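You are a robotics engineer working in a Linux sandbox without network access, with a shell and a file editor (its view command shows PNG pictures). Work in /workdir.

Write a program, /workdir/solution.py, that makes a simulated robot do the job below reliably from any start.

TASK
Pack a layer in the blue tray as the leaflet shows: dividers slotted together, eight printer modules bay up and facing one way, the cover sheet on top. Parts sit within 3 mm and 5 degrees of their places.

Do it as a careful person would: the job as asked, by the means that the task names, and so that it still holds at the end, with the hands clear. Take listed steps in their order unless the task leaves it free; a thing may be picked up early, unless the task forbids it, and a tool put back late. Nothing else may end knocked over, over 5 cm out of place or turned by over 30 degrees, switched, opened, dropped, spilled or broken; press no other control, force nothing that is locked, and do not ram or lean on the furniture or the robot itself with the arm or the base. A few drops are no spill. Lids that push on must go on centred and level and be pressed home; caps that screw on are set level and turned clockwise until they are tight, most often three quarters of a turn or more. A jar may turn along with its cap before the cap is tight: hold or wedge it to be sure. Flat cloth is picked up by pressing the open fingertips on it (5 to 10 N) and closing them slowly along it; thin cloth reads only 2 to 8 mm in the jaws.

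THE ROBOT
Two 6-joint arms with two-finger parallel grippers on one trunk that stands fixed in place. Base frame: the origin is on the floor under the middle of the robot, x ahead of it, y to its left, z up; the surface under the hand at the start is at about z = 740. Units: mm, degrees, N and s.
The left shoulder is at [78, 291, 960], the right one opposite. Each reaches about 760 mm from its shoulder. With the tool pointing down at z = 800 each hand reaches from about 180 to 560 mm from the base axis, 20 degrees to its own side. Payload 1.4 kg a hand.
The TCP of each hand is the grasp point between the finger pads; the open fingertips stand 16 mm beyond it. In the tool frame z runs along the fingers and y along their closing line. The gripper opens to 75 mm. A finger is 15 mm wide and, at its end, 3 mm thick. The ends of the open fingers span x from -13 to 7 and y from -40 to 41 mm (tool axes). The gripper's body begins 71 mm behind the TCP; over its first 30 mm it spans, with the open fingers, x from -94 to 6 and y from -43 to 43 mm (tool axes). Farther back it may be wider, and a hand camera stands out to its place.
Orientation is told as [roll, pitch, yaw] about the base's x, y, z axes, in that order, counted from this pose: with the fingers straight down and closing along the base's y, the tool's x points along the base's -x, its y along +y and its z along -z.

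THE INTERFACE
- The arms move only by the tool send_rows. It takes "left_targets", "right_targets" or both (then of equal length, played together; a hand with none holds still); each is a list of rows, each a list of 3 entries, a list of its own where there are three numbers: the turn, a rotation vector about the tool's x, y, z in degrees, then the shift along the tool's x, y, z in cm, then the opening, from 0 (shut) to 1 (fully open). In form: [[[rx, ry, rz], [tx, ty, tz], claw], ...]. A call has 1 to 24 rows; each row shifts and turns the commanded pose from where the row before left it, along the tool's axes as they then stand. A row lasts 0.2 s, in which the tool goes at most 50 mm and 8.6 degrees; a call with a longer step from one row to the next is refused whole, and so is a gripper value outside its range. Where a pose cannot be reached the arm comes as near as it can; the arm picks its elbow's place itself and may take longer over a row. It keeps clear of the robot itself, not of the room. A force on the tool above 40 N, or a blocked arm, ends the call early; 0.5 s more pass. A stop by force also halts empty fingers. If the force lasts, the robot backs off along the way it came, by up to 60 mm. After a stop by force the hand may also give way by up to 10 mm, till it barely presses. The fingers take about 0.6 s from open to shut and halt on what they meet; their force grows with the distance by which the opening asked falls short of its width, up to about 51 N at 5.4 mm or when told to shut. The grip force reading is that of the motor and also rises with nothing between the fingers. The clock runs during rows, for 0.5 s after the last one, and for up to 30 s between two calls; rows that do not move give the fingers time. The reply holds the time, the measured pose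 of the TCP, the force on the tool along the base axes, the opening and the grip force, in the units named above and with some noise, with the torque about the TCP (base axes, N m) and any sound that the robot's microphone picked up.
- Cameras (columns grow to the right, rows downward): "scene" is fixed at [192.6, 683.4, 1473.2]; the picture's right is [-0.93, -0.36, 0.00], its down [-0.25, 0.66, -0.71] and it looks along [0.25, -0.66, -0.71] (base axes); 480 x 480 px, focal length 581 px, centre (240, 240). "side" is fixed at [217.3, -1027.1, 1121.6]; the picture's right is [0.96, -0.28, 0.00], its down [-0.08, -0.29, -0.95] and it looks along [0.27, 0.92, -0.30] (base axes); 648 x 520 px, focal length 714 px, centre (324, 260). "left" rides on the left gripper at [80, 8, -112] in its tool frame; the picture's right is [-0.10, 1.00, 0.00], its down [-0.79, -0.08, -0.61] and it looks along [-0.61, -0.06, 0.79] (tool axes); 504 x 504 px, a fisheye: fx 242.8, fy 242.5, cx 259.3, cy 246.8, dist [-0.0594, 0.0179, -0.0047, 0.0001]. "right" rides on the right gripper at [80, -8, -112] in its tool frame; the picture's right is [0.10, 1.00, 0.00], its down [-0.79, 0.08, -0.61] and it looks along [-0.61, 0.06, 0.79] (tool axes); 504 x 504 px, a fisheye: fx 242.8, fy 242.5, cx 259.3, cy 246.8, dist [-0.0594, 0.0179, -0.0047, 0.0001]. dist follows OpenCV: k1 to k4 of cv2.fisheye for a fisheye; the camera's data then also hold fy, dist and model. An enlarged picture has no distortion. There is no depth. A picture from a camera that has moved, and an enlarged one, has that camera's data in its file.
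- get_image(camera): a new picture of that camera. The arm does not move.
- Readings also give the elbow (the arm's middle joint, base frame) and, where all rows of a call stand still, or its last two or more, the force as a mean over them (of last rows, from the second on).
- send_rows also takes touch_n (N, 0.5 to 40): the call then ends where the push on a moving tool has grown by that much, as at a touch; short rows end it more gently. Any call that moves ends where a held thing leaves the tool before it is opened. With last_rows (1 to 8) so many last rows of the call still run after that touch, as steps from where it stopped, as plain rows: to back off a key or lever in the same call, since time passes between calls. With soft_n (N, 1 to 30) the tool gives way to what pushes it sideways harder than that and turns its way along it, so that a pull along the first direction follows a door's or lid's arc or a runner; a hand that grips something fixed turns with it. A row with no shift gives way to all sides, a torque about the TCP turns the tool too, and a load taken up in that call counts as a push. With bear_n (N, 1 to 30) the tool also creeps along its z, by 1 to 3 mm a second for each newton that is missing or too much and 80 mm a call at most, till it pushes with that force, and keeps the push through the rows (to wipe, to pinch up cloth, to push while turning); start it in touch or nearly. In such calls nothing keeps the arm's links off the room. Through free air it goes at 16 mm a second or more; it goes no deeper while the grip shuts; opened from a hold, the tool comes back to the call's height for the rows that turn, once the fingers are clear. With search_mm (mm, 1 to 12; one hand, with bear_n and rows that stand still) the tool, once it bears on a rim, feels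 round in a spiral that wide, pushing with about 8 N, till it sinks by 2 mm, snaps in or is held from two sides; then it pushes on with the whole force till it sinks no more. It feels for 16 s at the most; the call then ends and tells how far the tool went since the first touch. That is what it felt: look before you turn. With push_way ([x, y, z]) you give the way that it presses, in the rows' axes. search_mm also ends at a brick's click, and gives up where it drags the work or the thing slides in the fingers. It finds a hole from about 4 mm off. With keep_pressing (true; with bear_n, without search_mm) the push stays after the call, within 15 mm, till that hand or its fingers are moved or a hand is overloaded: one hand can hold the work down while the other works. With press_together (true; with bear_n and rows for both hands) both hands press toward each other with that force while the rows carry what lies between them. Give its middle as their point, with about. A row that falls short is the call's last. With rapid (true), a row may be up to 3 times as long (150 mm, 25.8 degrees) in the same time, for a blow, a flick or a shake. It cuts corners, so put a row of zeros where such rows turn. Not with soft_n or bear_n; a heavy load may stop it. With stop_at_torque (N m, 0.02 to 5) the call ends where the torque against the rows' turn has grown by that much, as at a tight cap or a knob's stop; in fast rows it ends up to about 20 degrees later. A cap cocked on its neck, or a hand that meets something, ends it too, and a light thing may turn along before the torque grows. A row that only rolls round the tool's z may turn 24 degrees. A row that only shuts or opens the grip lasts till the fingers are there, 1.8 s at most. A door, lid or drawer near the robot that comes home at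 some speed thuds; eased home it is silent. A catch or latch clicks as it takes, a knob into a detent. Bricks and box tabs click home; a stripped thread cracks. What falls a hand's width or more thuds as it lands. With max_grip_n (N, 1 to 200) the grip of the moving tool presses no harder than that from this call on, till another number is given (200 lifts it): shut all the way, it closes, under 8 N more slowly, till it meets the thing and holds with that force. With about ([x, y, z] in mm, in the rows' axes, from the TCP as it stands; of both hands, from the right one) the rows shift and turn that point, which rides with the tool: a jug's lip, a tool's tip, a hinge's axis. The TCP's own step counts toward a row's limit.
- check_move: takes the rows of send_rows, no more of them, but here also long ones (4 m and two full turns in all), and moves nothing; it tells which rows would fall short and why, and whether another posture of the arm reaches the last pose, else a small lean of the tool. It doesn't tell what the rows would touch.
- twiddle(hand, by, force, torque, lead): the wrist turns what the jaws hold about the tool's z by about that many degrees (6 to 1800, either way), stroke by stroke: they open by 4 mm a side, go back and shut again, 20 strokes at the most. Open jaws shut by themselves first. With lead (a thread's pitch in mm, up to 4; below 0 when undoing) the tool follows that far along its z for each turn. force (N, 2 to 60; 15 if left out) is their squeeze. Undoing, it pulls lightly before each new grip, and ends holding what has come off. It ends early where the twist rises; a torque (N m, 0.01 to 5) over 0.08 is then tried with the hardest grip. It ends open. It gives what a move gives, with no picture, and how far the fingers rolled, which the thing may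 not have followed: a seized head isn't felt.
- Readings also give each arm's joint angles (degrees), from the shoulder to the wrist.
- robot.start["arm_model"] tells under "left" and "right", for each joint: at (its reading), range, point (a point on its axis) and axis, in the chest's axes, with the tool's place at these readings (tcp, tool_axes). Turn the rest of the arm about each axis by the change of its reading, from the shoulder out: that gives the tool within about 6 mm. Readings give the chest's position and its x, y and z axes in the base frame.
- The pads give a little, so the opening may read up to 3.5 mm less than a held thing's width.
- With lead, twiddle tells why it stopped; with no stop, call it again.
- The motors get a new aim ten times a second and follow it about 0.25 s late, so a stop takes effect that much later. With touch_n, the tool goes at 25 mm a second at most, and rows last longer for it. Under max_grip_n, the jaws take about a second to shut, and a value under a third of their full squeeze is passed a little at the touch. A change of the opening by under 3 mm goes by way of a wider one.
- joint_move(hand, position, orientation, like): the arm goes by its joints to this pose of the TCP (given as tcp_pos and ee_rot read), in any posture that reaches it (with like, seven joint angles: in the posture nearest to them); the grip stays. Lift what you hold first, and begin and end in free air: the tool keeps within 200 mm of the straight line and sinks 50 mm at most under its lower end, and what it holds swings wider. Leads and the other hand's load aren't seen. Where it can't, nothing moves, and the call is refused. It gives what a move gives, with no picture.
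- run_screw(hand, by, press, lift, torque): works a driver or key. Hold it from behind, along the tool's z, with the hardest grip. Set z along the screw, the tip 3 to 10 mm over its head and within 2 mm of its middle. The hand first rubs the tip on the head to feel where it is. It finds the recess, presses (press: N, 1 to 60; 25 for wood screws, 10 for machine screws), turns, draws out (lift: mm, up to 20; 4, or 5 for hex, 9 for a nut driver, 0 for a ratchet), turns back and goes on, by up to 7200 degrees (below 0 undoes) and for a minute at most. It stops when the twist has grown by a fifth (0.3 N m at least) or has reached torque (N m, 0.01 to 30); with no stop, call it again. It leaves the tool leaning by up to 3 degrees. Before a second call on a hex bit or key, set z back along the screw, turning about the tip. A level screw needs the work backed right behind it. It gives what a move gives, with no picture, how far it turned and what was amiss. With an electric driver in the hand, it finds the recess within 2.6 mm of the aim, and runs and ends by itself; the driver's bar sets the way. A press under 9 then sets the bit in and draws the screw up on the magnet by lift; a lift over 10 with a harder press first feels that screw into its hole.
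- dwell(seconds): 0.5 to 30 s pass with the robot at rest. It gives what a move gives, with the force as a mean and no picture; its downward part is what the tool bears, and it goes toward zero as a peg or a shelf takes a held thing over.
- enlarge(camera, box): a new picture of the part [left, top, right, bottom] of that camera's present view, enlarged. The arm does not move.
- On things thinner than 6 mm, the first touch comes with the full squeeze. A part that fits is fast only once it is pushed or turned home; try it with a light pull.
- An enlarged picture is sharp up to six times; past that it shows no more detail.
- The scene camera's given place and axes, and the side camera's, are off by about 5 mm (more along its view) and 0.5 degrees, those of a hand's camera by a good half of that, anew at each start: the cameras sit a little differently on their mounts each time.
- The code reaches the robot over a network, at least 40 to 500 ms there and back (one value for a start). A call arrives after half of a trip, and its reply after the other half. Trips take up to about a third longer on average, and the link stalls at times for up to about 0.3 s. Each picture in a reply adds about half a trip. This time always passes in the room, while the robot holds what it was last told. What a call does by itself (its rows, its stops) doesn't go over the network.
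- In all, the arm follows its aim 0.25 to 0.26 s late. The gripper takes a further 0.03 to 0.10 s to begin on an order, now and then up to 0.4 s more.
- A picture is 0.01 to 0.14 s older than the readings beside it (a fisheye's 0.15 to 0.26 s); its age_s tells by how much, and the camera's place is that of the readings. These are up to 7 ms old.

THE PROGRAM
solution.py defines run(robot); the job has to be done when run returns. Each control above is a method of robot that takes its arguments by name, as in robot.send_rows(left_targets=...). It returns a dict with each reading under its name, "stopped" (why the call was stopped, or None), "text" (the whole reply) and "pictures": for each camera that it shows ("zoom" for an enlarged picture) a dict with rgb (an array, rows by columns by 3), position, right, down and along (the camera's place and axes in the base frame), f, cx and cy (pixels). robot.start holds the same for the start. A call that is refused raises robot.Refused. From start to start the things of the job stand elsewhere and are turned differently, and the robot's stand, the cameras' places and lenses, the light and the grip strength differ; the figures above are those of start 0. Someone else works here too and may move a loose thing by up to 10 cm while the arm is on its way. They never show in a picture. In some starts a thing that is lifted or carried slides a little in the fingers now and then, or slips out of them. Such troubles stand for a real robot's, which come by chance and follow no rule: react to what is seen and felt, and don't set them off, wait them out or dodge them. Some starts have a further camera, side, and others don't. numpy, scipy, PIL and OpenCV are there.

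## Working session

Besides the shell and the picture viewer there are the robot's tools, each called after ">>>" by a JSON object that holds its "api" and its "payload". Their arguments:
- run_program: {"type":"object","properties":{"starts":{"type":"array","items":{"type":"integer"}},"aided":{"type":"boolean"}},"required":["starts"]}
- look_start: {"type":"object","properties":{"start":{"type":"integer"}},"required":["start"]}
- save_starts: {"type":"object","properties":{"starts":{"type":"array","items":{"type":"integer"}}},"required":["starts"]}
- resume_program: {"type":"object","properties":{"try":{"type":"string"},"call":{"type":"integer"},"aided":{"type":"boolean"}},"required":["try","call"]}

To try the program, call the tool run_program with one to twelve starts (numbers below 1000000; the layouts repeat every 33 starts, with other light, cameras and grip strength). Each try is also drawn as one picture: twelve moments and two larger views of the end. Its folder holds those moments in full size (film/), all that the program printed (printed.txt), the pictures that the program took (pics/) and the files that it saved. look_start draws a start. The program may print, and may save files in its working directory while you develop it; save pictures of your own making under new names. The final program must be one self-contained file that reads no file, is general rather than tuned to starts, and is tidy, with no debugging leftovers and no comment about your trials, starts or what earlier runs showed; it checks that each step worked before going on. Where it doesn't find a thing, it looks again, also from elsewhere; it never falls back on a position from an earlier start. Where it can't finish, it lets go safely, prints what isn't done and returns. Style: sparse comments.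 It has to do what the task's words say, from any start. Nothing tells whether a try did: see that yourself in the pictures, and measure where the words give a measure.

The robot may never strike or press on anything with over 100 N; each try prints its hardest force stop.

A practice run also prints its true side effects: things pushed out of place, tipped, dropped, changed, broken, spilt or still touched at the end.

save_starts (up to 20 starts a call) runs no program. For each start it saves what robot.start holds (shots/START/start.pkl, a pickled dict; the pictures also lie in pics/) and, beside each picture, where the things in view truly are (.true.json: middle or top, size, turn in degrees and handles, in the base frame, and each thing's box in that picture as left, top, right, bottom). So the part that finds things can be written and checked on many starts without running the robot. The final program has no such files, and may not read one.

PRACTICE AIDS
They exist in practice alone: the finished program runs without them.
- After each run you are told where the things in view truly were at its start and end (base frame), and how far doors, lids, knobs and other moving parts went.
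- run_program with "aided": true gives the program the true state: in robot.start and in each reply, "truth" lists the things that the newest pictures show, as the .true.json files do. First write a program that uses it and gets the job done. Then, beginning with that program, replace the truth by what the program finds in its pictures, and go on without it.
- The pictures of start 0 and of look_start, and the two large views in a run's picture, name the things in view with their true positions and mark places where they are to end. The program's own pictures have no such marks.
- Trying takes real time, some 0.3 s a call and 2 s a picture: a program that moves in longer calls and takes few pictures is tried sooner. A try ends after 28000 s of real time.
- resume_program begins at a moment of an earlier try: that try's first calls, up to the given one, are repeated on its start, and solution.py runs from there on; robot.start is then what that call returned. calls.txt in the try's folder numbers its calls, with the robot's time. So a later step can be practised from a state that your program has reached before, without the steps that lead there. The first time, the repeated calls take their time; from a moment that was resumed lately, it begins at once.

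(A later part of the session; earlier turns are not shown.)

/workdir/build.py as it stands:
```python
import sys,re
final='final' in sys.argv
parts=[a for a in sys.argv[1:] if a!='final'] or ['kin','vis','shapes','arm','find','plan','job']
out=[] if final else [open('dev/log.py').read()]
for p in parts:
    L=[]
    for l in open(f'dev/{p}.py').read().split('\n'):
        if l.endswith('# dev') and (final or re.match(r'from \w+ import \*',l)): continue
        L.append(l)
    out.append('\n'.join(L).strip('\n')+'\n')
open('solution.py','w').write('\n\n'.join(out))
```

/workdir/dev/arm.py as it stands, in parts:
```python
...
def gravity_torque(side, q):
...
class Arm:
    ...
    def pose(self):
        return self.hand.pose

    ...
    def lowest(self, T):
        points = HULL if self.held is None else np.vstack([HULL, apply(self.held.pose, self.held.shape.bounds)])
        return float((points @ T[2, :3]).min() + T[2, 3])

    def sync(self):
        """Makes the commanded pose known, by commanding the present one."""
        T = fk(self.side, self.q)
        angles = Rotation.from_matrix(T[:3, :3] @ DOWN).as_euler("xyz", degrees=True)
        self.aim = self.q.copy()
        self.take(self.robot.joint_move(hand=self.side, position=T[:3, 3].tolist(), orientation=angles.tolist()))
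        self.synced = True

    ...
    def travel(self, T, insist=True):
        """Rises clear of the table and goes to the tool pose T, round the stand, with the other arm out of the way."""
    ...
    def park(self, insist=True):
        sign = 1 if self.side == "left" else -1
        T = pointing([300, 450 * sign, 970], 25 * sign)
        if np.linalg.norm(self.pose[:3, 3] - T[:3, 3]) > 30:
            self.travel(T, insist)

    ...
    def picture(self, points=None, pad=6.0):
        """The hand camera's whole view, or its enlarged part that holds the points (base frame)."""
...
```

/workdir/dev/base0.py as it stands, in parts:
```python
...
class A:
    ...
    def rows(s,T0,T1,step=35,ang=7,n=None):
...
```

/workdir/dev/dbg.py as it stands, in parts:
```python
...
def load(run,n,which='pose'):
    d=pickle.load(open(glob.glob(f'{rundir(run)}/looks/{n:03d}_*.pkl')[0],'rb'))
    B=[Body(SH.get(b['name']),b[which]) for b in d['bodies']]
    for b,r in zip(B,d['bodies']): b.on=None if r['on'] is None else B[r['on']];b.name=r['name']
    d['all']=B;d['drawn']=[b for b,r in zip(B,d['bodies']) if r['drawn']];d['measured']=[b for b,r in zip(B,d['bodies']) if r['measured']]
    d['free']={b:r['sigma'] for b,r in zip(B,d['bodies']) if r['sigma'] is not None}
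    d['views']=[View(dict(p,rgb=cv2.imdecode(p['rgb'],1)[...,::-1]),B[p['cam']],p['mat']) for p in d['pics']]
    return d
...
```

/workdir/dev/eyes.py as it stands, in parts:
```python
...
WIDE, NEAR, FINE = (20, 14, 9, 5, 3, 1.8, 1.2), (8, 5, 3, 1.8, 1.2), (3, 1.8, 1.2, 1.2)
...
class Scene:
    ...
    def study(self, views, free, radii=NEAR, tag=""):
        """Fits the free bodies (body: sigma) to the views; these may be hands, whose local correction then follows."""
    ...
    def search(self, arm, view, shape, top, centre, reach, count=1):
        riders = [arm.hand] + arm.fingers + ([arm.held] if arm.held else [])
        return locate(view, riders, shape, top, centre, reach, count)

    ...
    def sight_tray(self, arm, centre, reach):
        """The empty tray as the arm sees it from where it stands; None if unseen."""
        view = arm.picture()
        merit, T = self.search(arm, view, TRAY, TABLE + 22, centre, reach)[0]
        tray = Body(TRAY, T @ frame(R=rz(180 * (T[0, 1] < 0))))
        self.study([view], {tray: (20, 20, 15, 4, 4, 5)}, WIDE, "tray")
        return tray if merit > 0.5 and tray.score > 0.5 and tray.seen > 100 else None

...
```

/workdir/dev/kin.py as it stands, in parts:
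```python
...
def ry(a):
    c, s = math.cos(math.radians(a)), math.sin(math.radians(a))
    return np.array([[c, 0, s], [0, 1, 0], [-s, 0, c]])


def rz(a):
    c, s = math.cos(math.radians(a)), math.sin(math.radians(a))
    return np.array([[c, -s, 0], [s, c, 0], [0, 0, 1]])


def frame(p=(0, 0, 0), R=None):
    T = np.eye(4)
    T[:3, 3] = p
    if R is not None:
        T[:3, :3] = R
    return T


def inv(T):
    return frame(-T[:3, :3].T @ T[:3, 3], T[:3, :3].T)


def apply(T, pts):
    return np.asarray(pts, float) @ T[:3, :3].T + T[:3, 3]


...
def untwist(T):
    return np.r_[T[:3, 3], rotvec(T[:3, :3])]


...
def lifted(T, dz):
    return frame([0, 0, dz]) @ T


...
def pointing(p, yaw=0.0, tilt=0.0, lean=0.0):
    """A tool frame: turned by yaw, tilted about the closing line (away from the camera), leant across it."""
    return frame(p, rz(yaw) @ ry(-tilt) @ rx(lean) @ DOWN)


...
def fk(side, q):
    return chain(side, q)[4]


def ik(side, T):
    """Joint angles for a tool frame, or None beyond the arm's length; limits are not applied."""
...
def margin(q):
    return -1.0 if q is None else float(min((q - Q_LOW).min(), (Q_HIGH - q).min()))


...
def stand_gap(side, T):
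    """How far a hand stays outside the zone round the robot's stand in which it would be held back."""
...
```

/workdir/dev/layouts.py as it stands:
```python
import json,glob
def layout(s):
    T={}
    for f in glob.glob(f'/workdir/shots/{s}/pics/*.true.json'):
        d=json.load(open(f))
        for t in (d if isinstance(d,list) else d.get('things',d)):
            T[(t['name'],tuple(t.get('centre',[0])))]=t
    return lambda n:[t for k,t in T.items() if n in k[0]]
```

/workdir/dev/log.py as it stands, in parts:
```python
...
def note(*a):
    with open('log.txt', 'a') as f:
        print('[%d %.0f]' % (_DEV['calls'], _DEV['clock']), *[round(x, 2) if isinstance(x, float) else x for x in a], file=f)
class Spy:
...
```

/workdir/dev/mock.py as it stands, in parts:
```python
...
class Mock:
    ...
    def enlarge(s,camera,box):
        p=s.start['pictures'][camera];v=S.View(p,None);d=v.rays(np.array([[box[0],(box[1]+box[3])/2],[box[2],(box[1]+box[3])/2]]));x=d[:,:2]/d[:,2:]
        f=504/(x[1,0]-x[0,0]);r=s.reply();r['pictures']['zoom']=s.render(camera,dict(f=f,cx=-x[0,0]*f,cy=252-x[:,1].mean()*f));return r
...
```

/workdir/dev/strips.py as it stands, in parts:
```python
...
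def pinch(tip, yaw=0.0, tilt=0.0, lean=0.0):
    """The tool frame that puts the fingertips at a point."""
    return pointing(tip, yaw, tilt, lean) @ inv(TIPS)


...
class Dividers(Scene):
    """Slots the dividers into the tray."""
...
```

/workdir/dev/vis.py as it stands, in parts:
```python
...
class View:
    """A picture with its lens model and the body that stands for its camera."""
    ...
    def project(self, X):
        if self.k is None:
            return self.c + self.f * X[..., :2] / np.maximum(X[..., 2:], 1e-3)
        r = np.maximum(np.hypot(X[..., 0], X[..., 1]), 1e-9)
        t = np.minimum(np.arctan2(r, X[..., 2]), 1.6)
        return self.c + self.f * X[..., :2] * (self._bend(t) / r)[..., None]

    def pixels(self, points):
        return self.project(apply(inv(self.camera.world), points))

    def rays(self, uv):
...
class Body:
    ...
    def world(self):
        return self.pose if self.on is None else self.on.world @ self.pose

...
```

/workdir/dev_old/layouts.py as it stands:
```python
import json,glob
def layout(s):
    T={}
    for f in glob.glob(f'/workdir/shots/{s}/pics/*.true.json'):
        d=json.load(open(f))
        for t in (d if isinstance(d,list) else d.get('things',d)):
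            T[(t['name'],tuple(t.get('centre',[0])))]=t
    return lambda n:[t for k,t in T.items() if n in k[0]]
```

View /workdir/m.png

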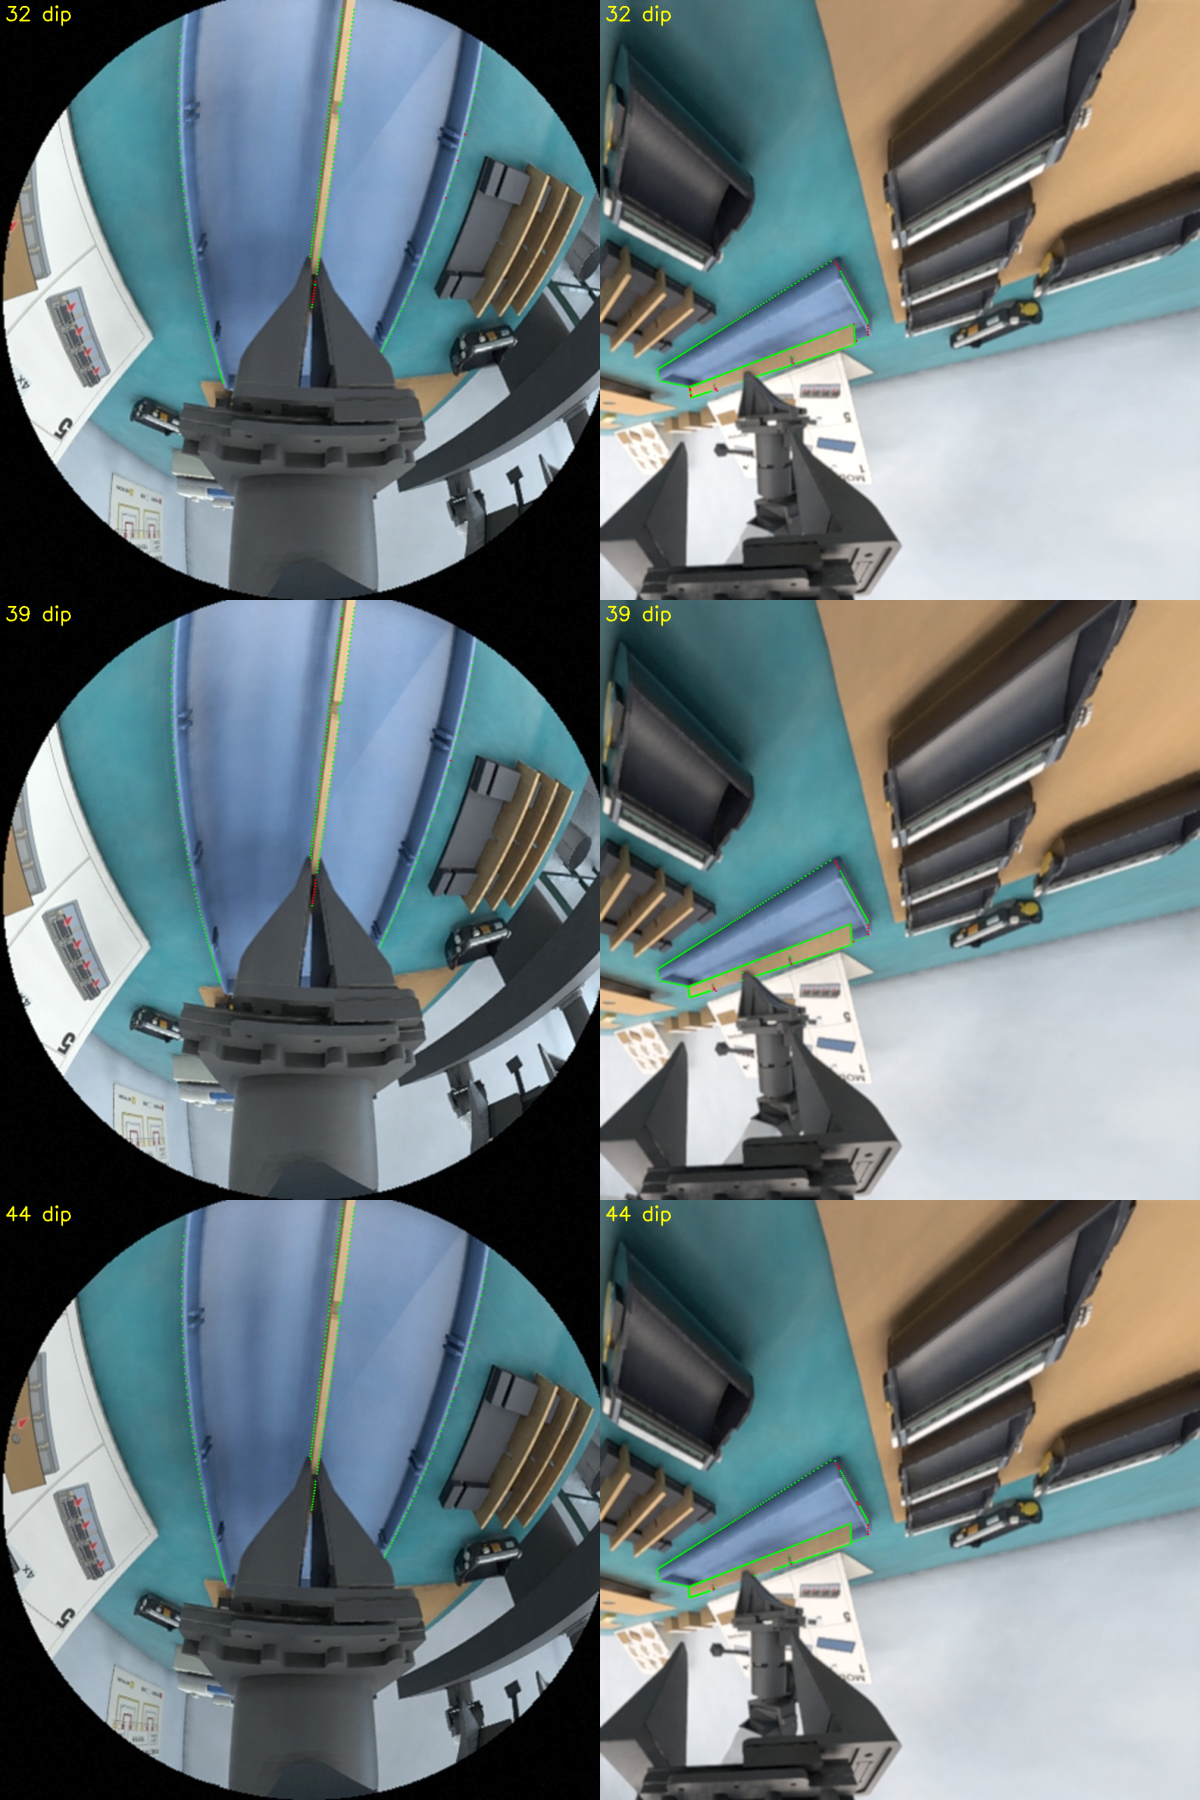

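```bash
cd /workdir; grep -m4 enlarge runs/014_start8/calls.txt | cut -c1-200;  sed -n '116,117p' runs/014_start8/calls.txt | cut -c1-200; cat > dev/t.py <<'E'
import sys;sys.path.insert(0,'/workdir/dev')
from dbg import *
for run,n in (('14_8',32),('14_0',30),('14_5',30),('11_5',29)):
    d=load(run,n);v=d['views'][-1];tr=[b for b in d['all'] if b.name=='TRAY'][0]
    print(v.f,v.c,v.camera.world[:3,3],v.camera.world[:3,2],tr.world[:3,3],v.pixels(tr.corners).round()[[1,3,5,7]].tolist(),d['q'][0].round())
E
python dev/t.py
```

```text
6 7.9 s enlarge
26 50.8 s enlarge
60 120.4 s enlarge
66 127.6 s enlarge
116 186.0 s enlarge
117 188.2 s send_rows
[180.9 180.9] [115.4 387.3] [174.51   9.58 911.81] [ 0.77 -0.64  0.04] [ 477.48 -205.84  740.  ] [[197.0, 237.0], [225.0, 283.0], [49.0, 319.0], [95.0, 329.0]] [-70.  11. 122.  -6.  28.  20.]
[299.1 299.1] [176.3 540.5] [244.38 138.89 912.3 ] [ 0.59 -0.8   0.04] [ 480.82 -144.67  740.  ] [[234.0, 279.0], [360.0, 341.0], [90.0, 437.0], [170.0, 445.0]] [-44.  -6. 141. -11.  -6.  -5.]
[188. 188.] [100.1 402.5] [285.97  83.99 910.43] [ 0.59 -0.8   0.04] [ 524.35 -195.98  740.  ] [[150.0, 239.0], [217.0, 280.0], [42.0, 338.0], [92.0, 344.0]] [-45.  10. 126. -12.  -5.   2.]
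[290.5 290.5] [196.8 527.1] [262.97  66.44 911.02] [ 0.67 -0.75  0.03] [ 524.86 -195.74  740.  ] [[287.0, 285.0], [368.0, 351.0], [96.0, 430.0], [172.0, 440.0]] [-49.  10. 126. -12.   3.   7.]
```

```bash
cd /workdir; for s in 5 2; do grep -E 'ends|plan' runs/014_start$s/log.txt | awk '/plan/{n++} n==1' | grep -B1 -E 'dip|align|plan' | cut -c1-120; done
```

```text
[44 84] divider plan (23.4, 0, 5, 180, 0)
--
[79 129]    ends steer [ 1.34 -0.89  2.89  1.03 -0.57 16.97] [7.3, 1.6, -0.5]
[82 131]    ends dip [ 0.91  1.14 -0.27  0.66  1.18 12.35] [3.3, 0.6, -0.5]
--
[92 141]    ends steer [ 1.7  -2.07  3.67  1.42 -1.29 17.1 ] [4.6, 1.2, 0.2]
[95 142]    ends dip [ 0.95  1.18 -6.01  0.76  2.71  4.97] [8.4, 0.9, -1.0]
[98 144]    ends align [-0.26  0.95 -6.31 -0.48 -1.2   5.23] [-0.4, 0.4, -0.4]
[101 146]    ends align [-0.23  1.01 -4.89 -0.43 -1.69  6.19] [-2.1, -1.1, -0.4]
[104 148]    ends dip [ -0.04   1.44 -12.06  -0.26   0.89  -0.23] [-10.6, -1.8, 0.4]
--
[112 159]    ends steer [ 1.03 -0.72  2.52  0.75 -2.18 15.92] [4.7, 1.1, -0.5]
[115 160]    ends dip [ 0.31  1.8  -1.27  0.1   0.48 10.36] [-4.7, -1.2, -0.7]
--
[153 199]    ends steer [ 1.67 -1.08  2.78  1.41 -1.66 15.73] [-3.4, -0.3, -0.2]
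[156 201]    ends dip [ 0.24  1.34 -3.93  0.08  1.83  6.14] [10.7, 2.0, -1.1]
[159 203]    ends align [-0.45  1.25 -3.89 -0.6  -2.47  5.19] [3.4, 0.7, 0.8]
[162 205]    ends dip [-0.42  1.56 -9.71 -0.54 -0.4  -0.94] [7.3, 1.2, 0.9]
--
[200 244]    ends steer [ 1.28  1.07  0.94  1.05 -0.32 12.91] [-4.8, -1.6, -0.7]
[203 246]    ends dip [ 0.75  1.35 -2.25  0.6   1.26  7.43] [-7.1, -1.5, -1.1]
[206 248]    ends align [-0.46  1.33 -2.49 -0.63 -2.13  7.24] [-6.6, -2.0, -2.6]
[209 250]    ends dip [ -0.28   1.87 -10.9   -0.41   0.31  -1.98] [4.2, 1.4, -0.6]
--
[247 290]    ends steer [ 1.68 -1.65  4.53  1.47 -2.53 16.31] [2.5, 1.1, 0.1]
[250 291]    ends dip [ 0.67  1.79 -1.86  0.5   1.37  8.6 ] [1.5, 0.9, -0.9]
[43 86] divider plan (23.4, 0, 5, 180, 180)
--
[77 133]    ends steer [ 1.94 -1.79  3.53  1.76 -1.14 14.39] [2.1, -0.4, -1.1]
[80 135]    ends dip [ 2.38  1.19 -3.07  2.22  2.8   7.17] [1.7, 0.8, -0.1]
[83 138]    ends align [ 1.15  0.73 -4.85  0.78 -4.    9.76] [-0.2, 0.2, 0.2]
[86 140]    ends align [ 1.48  1.08 -5.62  1.   -4.53 10.95] [0.6, 0.2, -0.6]
[89 141]    ends align [ 1.69  1.07 -5.92  1.16 -4.74 11.69] [-3.9, 0.6, 0.2]
[92 144]    ends align [ 2.1   1.33 -6.65  1.42 -5.91 13.08] [1.5, 0.4, -0.3]
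[95 149]    ends dip [  1.78   1.13 -17.01   1.33  -0.94  -0.18] [-1.4, 0.0, 1.0]
--
[105 159]    ends steer [ 0.85 -2.38  4.53  0.7  -2.17 14.49] [-1.7, 0.8, -0.6]
[108 161]    ends dip [ 0.48 -0.5   1.67  0.38  0.7   9.52] [-0.2, -0.1, 0.3]
--
[121 171]    ends steer [ 1.64 -2.    3.15  1.31 -1.72 17.63] [-0.9, 0.1, 0.9]
[124 173]    ends dip [ 1.48 -1.21  1.95  1.27 -0.06 13.57] [2.6, 0.3, 1.7]
--
[131 179]    ends steer [ 1.56 -1.88  2.94  1.35 -2.22 14.4 ] [1.5, -0.1, 0.1]
[134 181]    ends dip [ 0.94 -1.42  1.91  0.82 -0.9  10.71] [-3.3, 0.4, 1.5]
--
[149 194]    ends steer [ 1.96 -2.09  3.38  1.68 -1.42 16.88] [1.6, -1.4, -0.8]
[152 196]    ends dip [ 1.44 -1.16  1.9   1.23 -0.23 13.38] [-3.7, 0.8, 2.2]
--
[159 202]    ends steer [ 1.31 -1.21  2.92  1.1  -1.89 14.69] [0.1, -0.6, -0.4]
[162 204]    ends dip [ 0.66 -0.6   1.87  0.5  -0.99 11.88] [-4.7, 0.4, 1.1]
```

```bash
cd /workdir; cat > dev/x3.py <<'E'
from strips import *  # dev
def run(robot):
    robot=Spy(robot);S=Dividers(robot);a=S.right
    for b in S.arms: b.sync()
    S.left.park(False);a.travel(pointing([370,-190,960],0,25))
    S.tray=S.sight_tray(a,(500,-180),270);S.things.append(S.tray)
    Z=[]
    for bx in ([160,20,370,230],[160,120,370,130],[160,90,370,170],[260,40,270,200],[300,60,384,144]):
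        try:
            p=robot.enlarge(camera='right',box=bx)['pictures']['zoom'];v=View(p,a.camera)
            d=a.lens.rays(np.array([[bx[0],bx[1]],[bx[2],bx[1]],[bx[0],bx[3]],[bx[2],bx[3]],[(bx[0]+bx[2])/2,bx[1]],[(bx[0]+bx[2])/2,bx[3]]]))
            print(bx,p['rgb'].shape,round(p['f']),v.project(d).round().tolist())
        except robot.Refused as e: print(e)
    for k,(pt,az,el) in enumerate((((0,68,18),180,35),((0,68,20),180,85),((0,68,18),230,30))):
        P=apply(S.tray.pose,pt)
        eye=P+rz(az)@ry(-el)@[175,0,0];T=pointing(eye,az+180,66-el)@frame(-a.camera.pose[:3,3])
        if a.lowest(T)<775: T=lifted(T,775-a.lowest(T))
        a.travel(T);S.study([a.picture()],{S.tray:(8,8,5,2,2,2)},NEAR);P=apply(S.tray.pose,pt)
        v=a.picture(np.array([P]));cv2.imwrite(f'rib{k}.png',v.pic['rgb'][...,::-1]);print(np.linalg.norm(a.camera.world[:3,3]-P),v.f)
E
python build.py kin vis shapes arm find eyes strips x3
```

```text
(no output)
```

>>> {"api": "run_program", "payload": {"starts": [8], "aided": true}}

```text
start 8: the program crashed; ended at 15 s after 14 calls; force stops 0; side effects: none; picture: runs/015_start8/film.png
truly, at the start (base frame, mm): blue layer tray middle [474.0, -207.0, 751.0], turned -88.0 degrees; long divider middle [356.0, -228.0, 756.0], turned -88.0 degrees; short divider middle [326.0, -229.0, 756.0], turned -88.0 degrees; short divider middle [296.0, -231.0, 756.0], turned -88.0 degrees; short divider middle [266.0, -232.0, 756.0], turned -88.0 degrees; finished printer module middle [556.0, 236.0, 756.0], turned -169.0 degrees; finished printer module middle [263.0, -98.0, 756.0], turned -168.0 degrees; finished printer module middle [357.0, 197.0, 758.0], turned 95.0 degrees; finished printer module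 middle [355.0, 30.0, 759.0], turned -88.0 degrees; finished printer module middle [661.0, 89.0, 756.0], turned 133.0 degrees; finished printer module middle [443.0, 32.0, 759.0], turned -90.0 degrees; finished printer module middle [529.0, 135.0, 759.0], turned -89.0 degrees; finished printer module middle [531.0, 33.0, 759.0], turned -93.0 degrees; cover sheet middle [353.0, -526.0, 776.0], turned -16.0 degrees; divider rack middle [311.0, -230.0, 746.0], turned -88.0 degrees; feed card middle [397.0, 82.0, 741.0], turned -89.0 degrees
truly, at the end (base frame, mm): blue layer tray middle [474.0, -207.0, 751.0], turned -88.0 degrees; long divider middle [356.0, -228.0, 756.0], turned -88.0 degrees; short divider middle [326.0, -229.0, 756.0], turned -88.0 degrees; short divider middle [296.0, -231.0, 756.0], turned -88.0 degrees; short divider middle [266.0, -232.0, 756.0], turned -88.0 degrees; finished printer module middle [556.0, 236.0, 756.0], turned -169.0 degrees; finished printer module middle [263.0, -98.0, 756.0], turned -168.0 degrees; finished printer module middle [357.0, 197.0, 758.0], turned 95.0 degrees; finished printer module middle [355.0, 30.0, 759.0], turned -88.0 degrees; finished printer module middle [661.0, 89.0, 756.0], turned 133.0 degrees; finished printer module middle [443.0, 32.0, 759.0], turned -90.0 degrees; finished printer module middle [529.0, 135.0, 759.0], turned -89.0 degrees; finished printer module middle [531.0, 33.0, 759.0], turned -93.0 degrees; cover sheet middle [353.0, -526.0, 776.0], turned -16.0 degrees; layer leaflet middle [728.0, -293.0, 873.0], turned -82.0 degrees; divider rack middle [311.0, -230.0, 746.0], turned -88.0 degrees
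[160, 20, 370, 230] (504, 504, 3) 297 [[15.0, 22.0], [490.0, 1.0], [104.0, 503.0], [383.0, 502.0], [246.0, 84.0], [242.0, 504.0]]
[160, 120, 370, 130] (504, 504, 3) 473 [[1.0, 231.0], [505.0, 224.0], [6.0, 261.0], [499.0, 254.0], [249.0, 254.0], [248.0, 281.0]]
[160, 90, 370, 170] (504, 504, 3) 436 [[1.0, 144.0], [504.0, 134.0], [36.0, 360.0], [463.0, 357.0], [248.0, 175.0], [246.0, 371.0]]
[260, 40, 270, 200] (504, 504, 3) 489 [[239.0, 3.0], [268.0, 2.0], [238.0, 504.0], [258.0, 504.0], [253.0, 3.0], [248.0, 504.0]]
[300, 60, 384, 144] (504, 504, 3) 674 [[72.0, 118.0], [463.0, 2.0], [42.0, 505.0], [342.0, 468.0], [246.0, 80.0], [180.0, 492.0]]
174.52777234251803 [1319.2 1319.2]
Traceback (most recent call last):
  File "solution.py", line 1262, in run
    a.travel(T);S.study([a.picture()],{S.tray:(8,8,5,2,2,2)},NEAR);P=apply(S.tray.pose,pt)
    ~~~~~~~~^^^
  File "solution.py", line 828, in travel
    raise Trouble(f"a place is out of the {self.side} arm's reach")
<run_path>.Trouble: a place is out of the right arm's reach
```

```bash
cd /workdir; python - <<'E'
import cv2,numpy as np
ims=[cv2.resize(cv2.imread(f'runs/015_start8/rib{k}.png')[126:378,126:378],None,fx=2.2,fy=2.2,interpolation=cv2.INTER_CUBIC) for k in range(3)]
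ims=[np.clip((i.astype(float)-np.percentile(i,1))*255/(np.percentile(i,99.5)-np.percentile(i,1)),0,255).astype(np.uint8) for i in ims]
cv2.imwrite('m.png',np.hstack(ims))
E
```

```text
[ WARN:0@0.039] global loadsave.cpp:275 findDecoder imread_('runs/015_start8/rib1.png'): can't open/read file: check file path/integrity
Traceback (most recent call last):
  File "<stdin>", line 2, in <module>
TypeError: 'NoneType' object is not subscriptable
```

View /workdir/m.png

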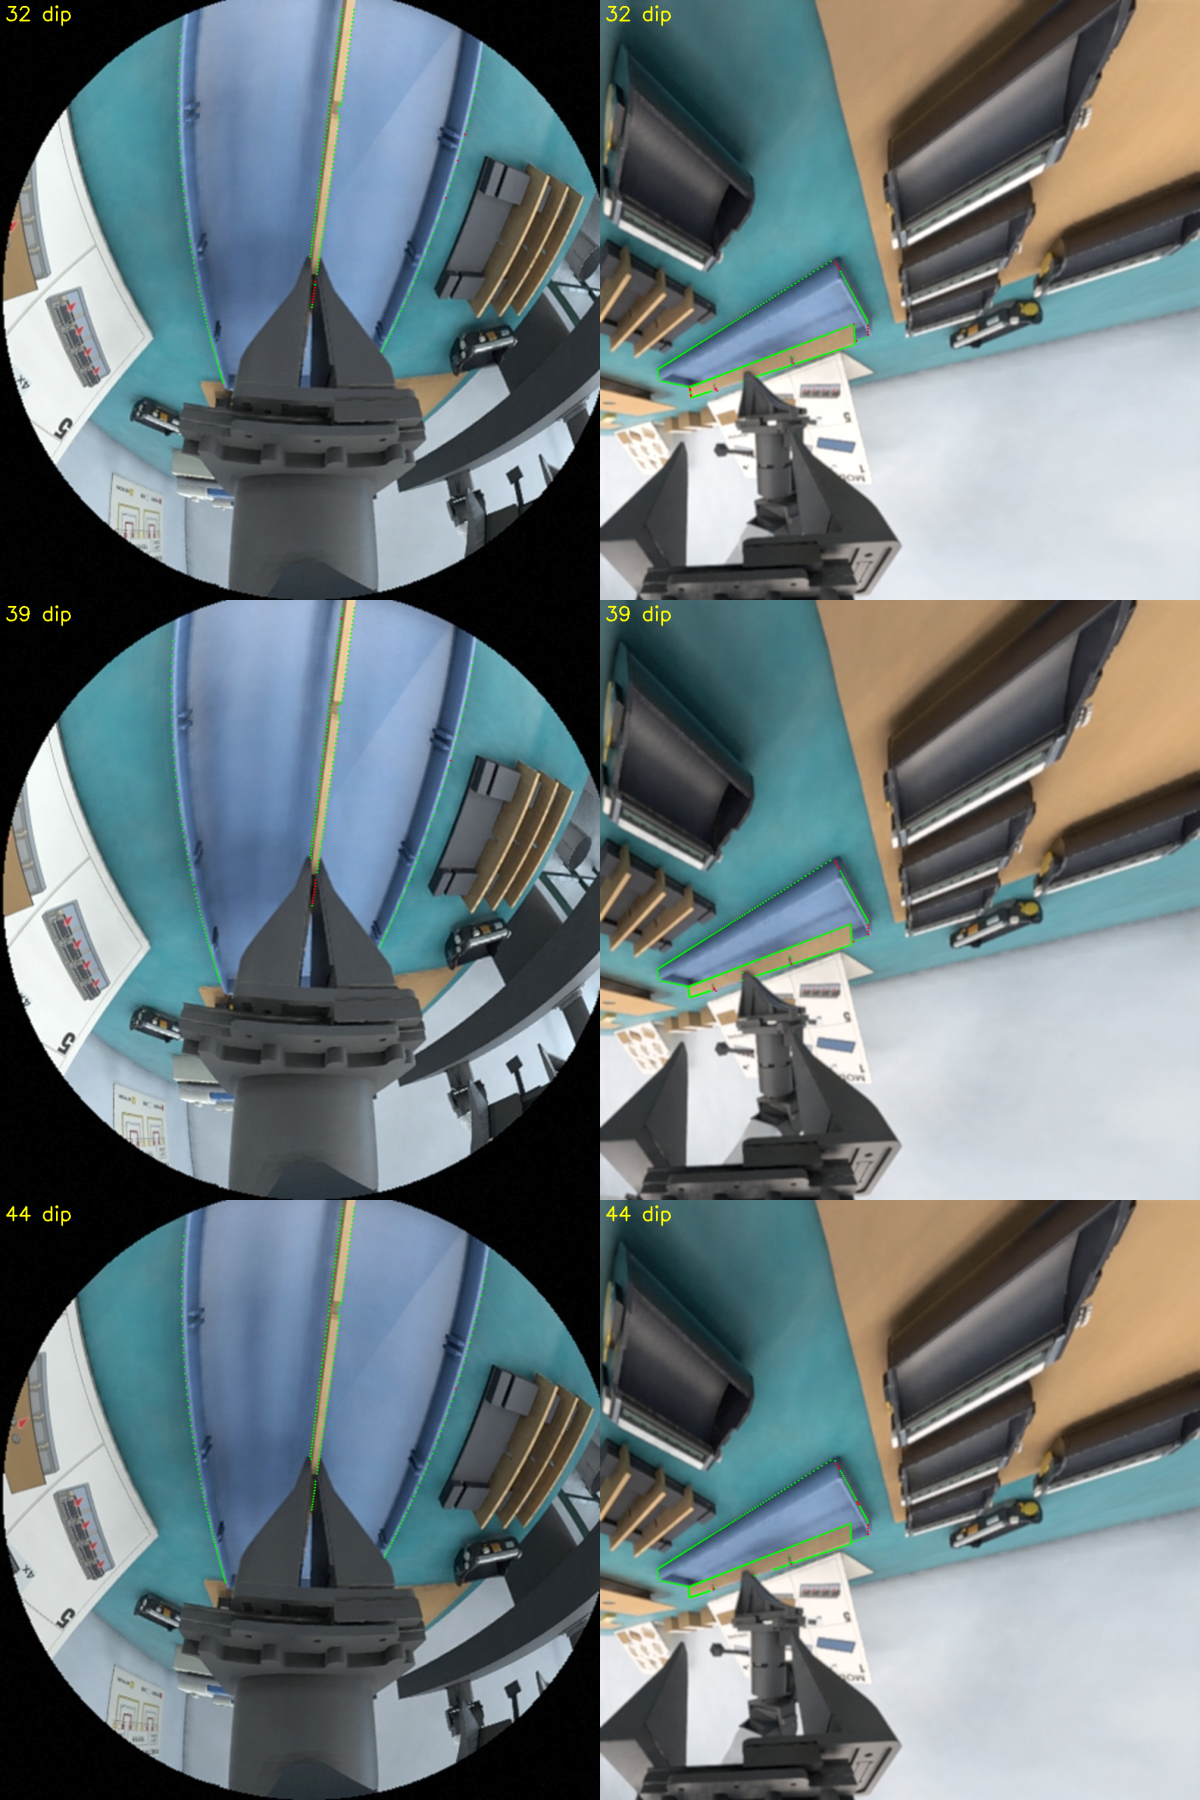

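```bash
cd /workdir; python - <<'E'
import cv2,numpy as np
i=cv2.resize(cv2.imread(f'runs/015_start8/rib0.png')[140:364,140:364],None,fx=3,fy=3,interpolation=cv2.INTER_CUBIC)
i=np.clip((i.astype(float)-np.percentile(i,1))*255/(np.percentile(i,99.5)-np.percentile(i,1)),0,255).astype(np.uint8)
cv2.imwrite('m.png',i[::-1,::-1])
E
```

```text
(no output)
```

View /workdir/m.png

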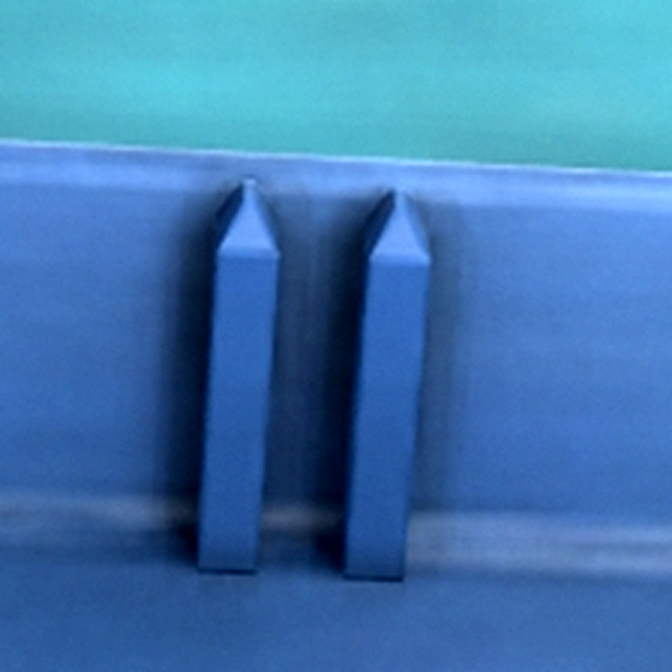

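```bash
cd /workdir; cat > dev/t.py <<'E'
import sys;sys.path.insert(0,'/workdir/dev')
from strips import *
from layouts import layout
for q in ([0,28,115,30,0,0],[0,45,83,50,0,0],[0,50,75,58,0,0],[0,60,55,65,0,0],[0,15,100,70,0,0]): print(q,gravity_torque('right',np.array(q,float)))
for s in range(33):
    L=layout(s);t=min(L('short div'),key=lambda t:t['centre'][0]);P=frame(t['centre'],rz(t['yaw']))
    def best(dx):
        o=[]
        for x,tilt,flip in itertools.product((-22,-40),range(-20,45,5),(0,180)):
            T=frame([dx,0,0])@P@frame(R=rz(flip))@pinch([x,0,1],0,tilt)
            if margin(ik('right',T))>5:o.append((round(stand_gap('right',T)),x,tilt,flip))
        return max(o) if o else None
    if best(0)[0]<25: print(s,t['centre'],t['yaw'],best(0),best(40))
E
python dev/t.py
```

```text
[0, 28, 115, 30, 0, 0] [0.   7.94 4.01 0.16 0.   0.  ]
[0, 45, 83, 50, 0, 0] [ 0.   10.48  4.55  0.02 -0.    0.  ]
[0, 50, 75, 58, 0, 0] [ 0.   10.93  4.51 -0.12 -0.    0.  ]
[0, 60, 55, 65, 0, 0] [ 0.   12.1   4.84 -0.04 -0.    0.  ]
[0, 15, 100, 70, 0, 0] [ 0.    6.87  4.7  -0.18 -0.    0.  ]
2 [196.0, -273.0, 756.0] -84.0 (-33, -22, 25, 180) (6, -22, -20, 0)
4 [249.0, -78.0, 756.0] -86.0 (19, -40, 40, 180) (59, -40, 40, 180)
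11 [241.0, -325.0, 756.0] -84.0 (11, -22, -20, 0) (51, -22, -20, 0)
14 [214.0, -79.0, 756.0] -89.0 (-18, -40, 30, 180) (21, -40, 35, 180)
18 [242.0, -183.0, 756.0] -95.0 (11, -22, -20, 180) (51, -22, -20, 180)
20 [240.0, -131.0, 756.0] -86.0 (10, -40, 40, 180) (50, -40, 40, 180)
21 [174.0, -73.0, 756.0] -92.0 (-55, -22, 20, 180) (-20, -22, 25, 180)
22 [200.0, -180.0, 756.0] -90.0 (-32, -22, 25, 180) (6, -22, 35, 180)
23 [243.0, -181.0, 756.0] -99.0 (16, -22, -20, 180) (56, -22, -20, 180)
24 [236.0, -137.0, 756.0] -89.0 (3, -22, 30, 180) (42, -22, 40, 180)
25 [237.0, -279.0, 756.0] -99.0 (10, -22, -20, 180) (50, -22, -20, 180)
31 [207.0, -267.0, 756.0] -92.0 (-26, -22, 20, 180) (13, -22, 15, 180)
```

```bash
cd /workdir; cat > dev/x3.py <<'E'
from strips import *  # dev
def run(robot):
    import re
    robot=Spy(robot);S=Dividers(robot);a=S.right
    for b in S.arms: b.sync()
    S.left.park(False);R=[]
    for y in (-73,-180,-273):
      for yaw in (90,-90):
        a.travel(pointing([330,y,830],yaw if y<-100 or yaw>0 else -60,0))
        for tilt,lean,claw in [(t,l,0.2) for t in (-20,0,25,45) for l in (0,15)]+[(0,0,1),(0,30,.2)]:
            P=[pinch([x,y,757],yaw,tilt,-lean*np.sign(yaw)) for x in [290]+list(range(250,139,-5))]
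            last=fk('right',a.aim);rows=[]
            for T in P:
                d=untwist(inv(last)@T);rows.append([d[3:].tolist(),(d[:3]/10).tolist(),claw]);last=T
            t=robot.check_move(right_targets=rows)['text'];m=re.search(r'row (\d+)',t) if 'short' in t else None
            k=int(m.group(1))-1 if m else None
            R.append((y,yaw,tilt,lean,claw,P,k,t))
            note(y,yaw,tilt,lean,claw,'first bad x',k is not None and round(apply(P[k],[0,0,16])[0]),'gap',k is not None and round(stand_gap('right',P[k])),'body' in t,P[0][:3,2])
    pickle.dump(R,open('probe.pkl','wb'))
E
python build.py kin vis shapes arm find eyes strips x3
```

```text
(no output)
```

>>> {"api": "run_program", "payload": {"starts": [8], "aided": true}}

```text
start 8: the program ran to its end; ended at 55 s after 72 calls; force stops 0; side effects: none; picture: runs/016_start8/film.png
truly, at the start (base frame, mm): blue layer tray middle [474.0, -207.0, 751.0], turned -88.0 degrees; long divider middle [356.0, -228.0, 756.0], turned -88.0 degrees; short divider middle [326.0, -229.0, 756.0], turned -88.0 degrees; short divider middle [296.0, -231.0, 756.0], turned -88.0 degrees; short divider middle [266.0, -232.0, 756.0], turned -88.0 degrees; finished printer module middle [556.0, 236.0, 756.0], turned -169.0 degrees; finished printer module middle [263.0, -98.0, 756.0], turned -168.0 degrees; finished printer module middle [357.0, 197.0, 758.0], turned 95.0 degrees; finished printer module middle [355.0, 30.0, 759.0], turned -88.0 degrees; finished printer module middle [661.0, 89.0, 756.0], turned 133.0 degrees; finished printer module middle [443.0, 32.0, 759.0], turned -90.0 degrees; finished printer module middle [529.0, 135.0, 759.0], turned -89.0 degrees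; finished printer module middle [531.0, 33.0, 759.0], turned -93.0 degrees; cover sheet middle [353.0, -526.0, 776.0], turned -16.0 degrees; divider rack middle [311.0, -230.0, 746.0], turned -88.0 degrees; feed card middle [397.0, 82.0, 741.0], turned -89.0 degrees
truly, at the end (base frame, mm): blue layer tray middle [474.0, -207.0, 751.0], turned -88.0 degrees; long divider middle [356.0, -228.0, 756.0], turned -88.0 degrees; short divider middle [326.0, -229.0, 756.0], turned -88.0 degrees; short divider middle [296.0, -231.0, 756.0], turned -88.0 degrees; short divider middle [266.0, -232.0, 756.0], turned -88.0 degrees; finished printer module middle [556.0, 236.0, 756.0], turned -169.0 degrees; finished printer module middle [263.0, -98.0, 756.0], turned -168.0 degrees; finished printer module middle [357.0, 197.0, 758.0], turned 95.0 degrees; finished printer module middle [355.0, 30.0, 759.0], turned -88.0 degrees; finished printer module middle [661.0, 89.0, 756.0], turned 133.0 degrees; finished printer module middle [443.0, 32.0, 759.0], turned -90.0 degrees; finished printer module middle [529.0, 135.0, 759.0], turned -89.0 degrees; finished printer module middle [531.0, 33.0, 759.0], turned -93.0 degrees; cover sheet middle [353.0, -526.0, 776.0], turned -16.0 degrees; divider rack middle [311.0, -230.0, 746.0], turned -88.0 degrees; power lead middle [304.0, 450.0, 743.0]
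```

```bash
cd /workdir; cut -d' ' -f3- runs/016_start8/log.txt | sed 's/first bad//' | cut -c1-70 | paste - - | column -t -s$'\t'
```

```text
bash: column: command not found
```

```bash
cd /workdir; cut -d' ' -f3- runs/016_start8/log.txt | sed 's/first bad//; s/ \[.*//' | paste - - - 
```

```text
-73 90 -20 0 0.2  x 220 gap -16 True	-73 90 -20 15 0.2  x 240 gap -29 True	-73 90 0 0 0.2  x 220 gap -15 True
-73 90 0 15 0.2  x 240 gap -23 True	-73 90 25 0 0.2  x 220 gap -13 True	-73 90 25 15 0.2  x 240 gap -21 True
-73 90 45 0 0.2  x 220 gap -15 True	-73 90 45 15 0.2  x 240 gap -25 True	-73 90 0 0 1  x 220 gap -15 True
-73 90 0 30 0.2  x 250 gap -39 True	-73 -90 -20 0 0.2  x 290 gap 54 False	-73 -90 -20 15 0.2  x 290 gap 9 False
-73 -90 0 0 0.2  x 290 gap 54 False	-73 -90 0 15 0.2  x 290 gap 24 False	-73 -90 25 0 0.2  x 290 gap 55 False
-73 -90 25 15 0.2  x 290 gap 26 False	-73 -90 45 0 0.2  x 290 gap 54 False	-73 -90 45 15 0.2  x 290 gap 12 False
-73 -90 0 0 1  x 290 gap 54 False	-73 -90 0 30 0.2  x 290 gap -19 False	-180 90 -20 0 0.2  x 220 gap -16 True
-180 90 -20 15 0.2  x 240 gap -29 True	-180 90 0 0 0.2  x 220 gap -15 True	-180 90 0 15 0.2  x 240 gap -23 True
-180 90 25 0 0.2  x 220 gap -13 True	-180 90 25 15 0.2  x 240 gap -21 True	-180 90 45 0 0.2  x 220 gap -15 True
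-180 90 45 15 0.2  x 240 gap -25 True	-180 90 0 0 1  x 220 gap -15 True	-180 90 0 30 0.2  x 250 gap -39 True
-180 -90 -20 0 0.2  x 220 gap -16 True	-180 -90 -20 15 0.2  x 240 gap -29 True	-180 -90 0 0 0.2  x 220 gap -15 True
-180 -90 0 15 0.2  x 240 gap -23 True	-180 -90 25 0 0.2  x 290 gap 55 False	-180 -90 25 15 0.2  x 290 gap 26 False
-180 -90 45 0 0.2  x 290 gap 54 False	-180 -90 45 15 0.2  x 290 gap 12 False	-180 -90 0 0 1  x 220 gap -15 True
-180 -90 0 30 0.2  x 250 gap -39 False	-273 90 -20 0 0.2  x 220 gap -16 True	-273 90 -20 15 0.2  x 240 gap -29 True
-273 90 0 0 0.2  x 220 gap -15 True	-273 90 0 15 0.2  x 240 gap -23 True	-273 90 25 0 0.2  x 220 gap -13 True
-273 90 25 15 0.2  x 240 gap -21 True	-273 90 45 0 0.2  x 235 gap 0 False	-273 90 45 15 0.2  x 240 gap -25 True
-273 90 0 0 1  x 220 gap -15 True	-273 90 0 30 0.2  x 250 gap -39 False	-273 -90 -20 0 0.2  x 225 gap -11 True
-273 -90 -20 15 0.2  x 240 gap -29 True	-273 -90 0 0 0.2  x 220 gap -15 True	-273 -90 0 15 0.2  x 240 gap -23 True
-273 -90 25 0 0.2  x 220 gap -13 True	-273 -90 25 15 0.2  x 240 gap -21 True	-273 -90 45 0 0.2  x 290 gap 54 False
-273 -90 45 15 0.2  x 290 gap 12 False	-273 -90 0 0 1  x 220 gap -15 True	-273 -90 0 30 0.2  x 250 gap -44 False
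```

```bash
cd /workdir; cat > dev/t.py <<'E'
import sys;sys.path.insert(0,'/workdir/dev')
import pickle,re
from arm import *
from scipy.optimize import minimize
R=[r for r in pickle.load(open('runs/013_start3/probe.pkl','rb')) if r[0]=='own']
F=[];Y=[]
for r in R:
    rows=[int(x) for x in re.findall(r'\d+',r[5].split('(')[0])] if 'short' in r[5] else []
    for k in range(1,7):
        q=r[2]+(r[3]-r[2])*k/6
        if (k>=3 or k in rows) and q[0]<100: F.append(fk('right',q));Y.append(k in rows)
        if k in rows: break
for y,yaw,tilt,lean,claw,P,k,t in pickle.load(open('runs/016_start8/probe.pkl','rb')):
    if k and k>1 and 'body' in t: F+=[P[k],P[k-1]];Y+=[True,False]
F=np.array(F);Y=np.array(Y);print(len(Y),Y.sum())
def sd(*a):
    a=np.array(a);return np.linalg.norm(np.maximum(a,0),axis=0)+np.minimum(a.max(0),0)
def clear(p):
    xb,zb,rc,zc,yb,zl=p[:6];B=p[6:].reshape(-1,3)
    P=np.einsum('nij,kj->nki',F[:,:3,:3],np.c_[B[:,0],0*B[:,0],B[:,1]])+F[:,None,:3,3]
    d1=sd(P[...,0]-xb,P[...,2]-zb,np.abs(P[...,1])-yb,zl-P[...,2])
    d2=sd(np.hypot(P[...,0]-60,P[...,1]+300)-rc,P[...,2]-zc)
    return (np.minimum(d1,d2)-B[:,2]).min(1)
p0=np.r_[150,852,45,985,410,760, 0,8,35, -10,-35,55, -20,-80,70, -65,-90,70, -44,-166,75, 86,-120,26]
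def cost(p):
    c=clear(p);s=np.where(Y,-c,c);return np.log1p(np.exp(-np.clip(s,-12,99)/1.2)).sum()+((p-p0)**2).sum()/1500
r=minimize(cost,p0,method='Powell',options=dict(maxiter=25));r=minimize(cost,r.x,method='BFGS')
c=clear(r.x);print(r.x[:6].round(),r.x[6:].reshape(-1,3).round().tolist(),r.fun);print('bad with clearance>0',np.sort(c[Y])[-10:],'good with <0',np.sort(c[~Y])[:10])
for lean in (0,8,15,25,35):
    xs=np.arange(150,260);F=np.array([pinch_ for pinch_ in [pointing([x,-180,757],90,0,lean)@frame([0,0,-16]) for x in xs]]);print(lean,F[0,:3,2],xs[np.argmax(clear(r.x)>0)])
E
time python dev/t.py
```

```text
1024 137
[145. 850.  40. 983. 412. 760.] [[0.0, 8.0, 35.0], [-36.0, -19.0, 75.0], [-29.0, -63.0, 78.0], [-69.0, -91.0, 70.0], [-45.0, -164.0, 75.0], [71.0, -126.0, 40.0]] 58.18410949154183
bad with clearance>0 [-1.29 -0.11 -0.08  0.57  1.13  2.28  2.76  3.56  6.99  7.85] good with <0 [-12.28  -6.47  -3.02  -0.94  -0.29  -0.11   0.14   0.54   1.75   1.87]
0 [ 0.  0. -1.] 223
8 [-0.14  0.   -0.99] 215
15 [-0.26  0.   -0.97] 211
25 [-0.42  0.   -0.91] 205
35 [-0.57  0.   -0.82] 200
real	0m23.202s
user	0m22.062s
sys	0m0.273s
```

```bash
cd /workdir; cat > dev/x3.py <<'E'
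from strips import *  # dev
def run(robot):
    import re
    robot=Spy(robot);S=Dividers(robot);a=S.right
    for b in S.arms: b.sync()
    S.left.park(False);R=[]
    for y,yaw in ((-180,90),(-73,90),(-73,45),(-73,0),(40,90),(40,130),(40,30),(-200,-45)):
        a.travel(pointing([330,y,830],yaw,0))
        for tilt,away in [(t,l) for t in (0,25) for l in (8,15,25,35,50)]:
            P=[frame([x,y,757],ry(away))@pinch([0,0,0],yaw,tilt) for x in [290]+list(range(250,139,-5))]
            last=fk('right',a.aim);rows=[]
            for T in P:
                d=untwist(inv(last)@T);rows.append([d[3:].tolist(),(d[:3]/10).tolist(),.3]);last=T
            t=robot.check_move(right_targets=rows)['text'];m=re.search(r'row (\d+)',t) if 'short' in t else None
            k=int(m.group(1))-1 if m else None
            R.append((y,yaw,tilt,away,.3,P,k,t))
            note(y,yaw,tilt,away,'x',k is not None and round(apply(P[k],[0,0,16])[0]),'body' in t)
    pickle.dump(R,open('probe.pkl','wb'))
E
python build.py kin vis shapes arm find eyes strips x3
```

```text
(no output)
```

>>> {"api": "run_program", "payload": {"starts": [8], "aided": true}}

```text
start 8: the program ran to its end; ended at 48 s after 91 calls; force stops 0; side effects: none; picture: runs/017_start8/film.png
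truly, at the start (base frame, mm): blue layer tray middle [474.0, -207.0, 751.0], turned -88.0 degrees; long divider middle [356.0, -228.0, 756.0], turned -88.0 degrees; short divider middle [326.0, -229.0, 756.0], turned -88.0 degrees; short divider middle [296.0, -231.0, 756.0], turned -88.0 degrees; short divider middle [266.0, -232.0, 756.0], turned -88.0 degrees; finished printer module middle [556.0, 236.0, 756.0], turned -169.0 degrees; finished printer module middle [263.0, -98.0, 756.0], turned -168.0 degrees; finished printer module middle [357.0, 197.0, 758.0], turned 95.0 degrees; finished printer module middle [355.0, 30.0, 759.0], turned -88.0 degrees; finished printer module middle [661.0, 89.0, 756.0], turned 133.0 degrees; finished printer module middle [443.0, 32.0, 759.0], turned -90.0 degrees; finished printer module middle [529.0, 135.0, 759.0], turned -89.0 degrees; finished printer module middle [531.0, 33.0, 759.0], turned -93.0 degrees; cover sheet middle [353.0, -526.0, 776.0], turned -16.0 degrees; divider rack middle [311.0, -230.0, 746.0], turned -88.0 degrees; feed card middle [397.0, 82.0, 741.0], turned -89.0 degrees
truly, at the end (base frame, mm): blue layer tray middle [474.0, -207.0, 751.0], turned -88.0 degrees; long divider middle [356.0, -228.0, 756.0], turned -88.0 degrees; short divider middle [326.0, -229.0, 756.0], turned -88.0 degrees; short divider middle [296.0, -231.0, 756.0], turned -88.0 degrees; short divider middle [266.0, -232.0, 756.0], turned -88.0 degrees; finished printer module middle [556.0, 236.0, 756.0], turned -169.0 degrees; finished printer module middle [263.0, -98.0, 756.0], turned -168.0 degrees; finished printer module middle [357.0, 197.0, 758.0], turned 95.0 degrees; finished printer module middle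 [355.0, 30.0, 759.0], turned -88.0 degrees; finished printer module middle [661.0, 89.0, 756.0], turned 133.0 degrees; finished printer module middle [443.0, 32.0, 759.0], turned -90.0 degrees; finished printer module middle [529.0, 135.0, 759.0], turned -89.0 degrees; finished printer module middle [531.0, 33.0, 759.0], turned -93.0 degrees; cover sheet middle [353.0, -526.0, 776.0], turned -16.0 degrees; divider rack middle [311.0, -230.0, 746.0], turned -88.0 degrees; power lead middle [304.0, 450.0, 743.0]
```

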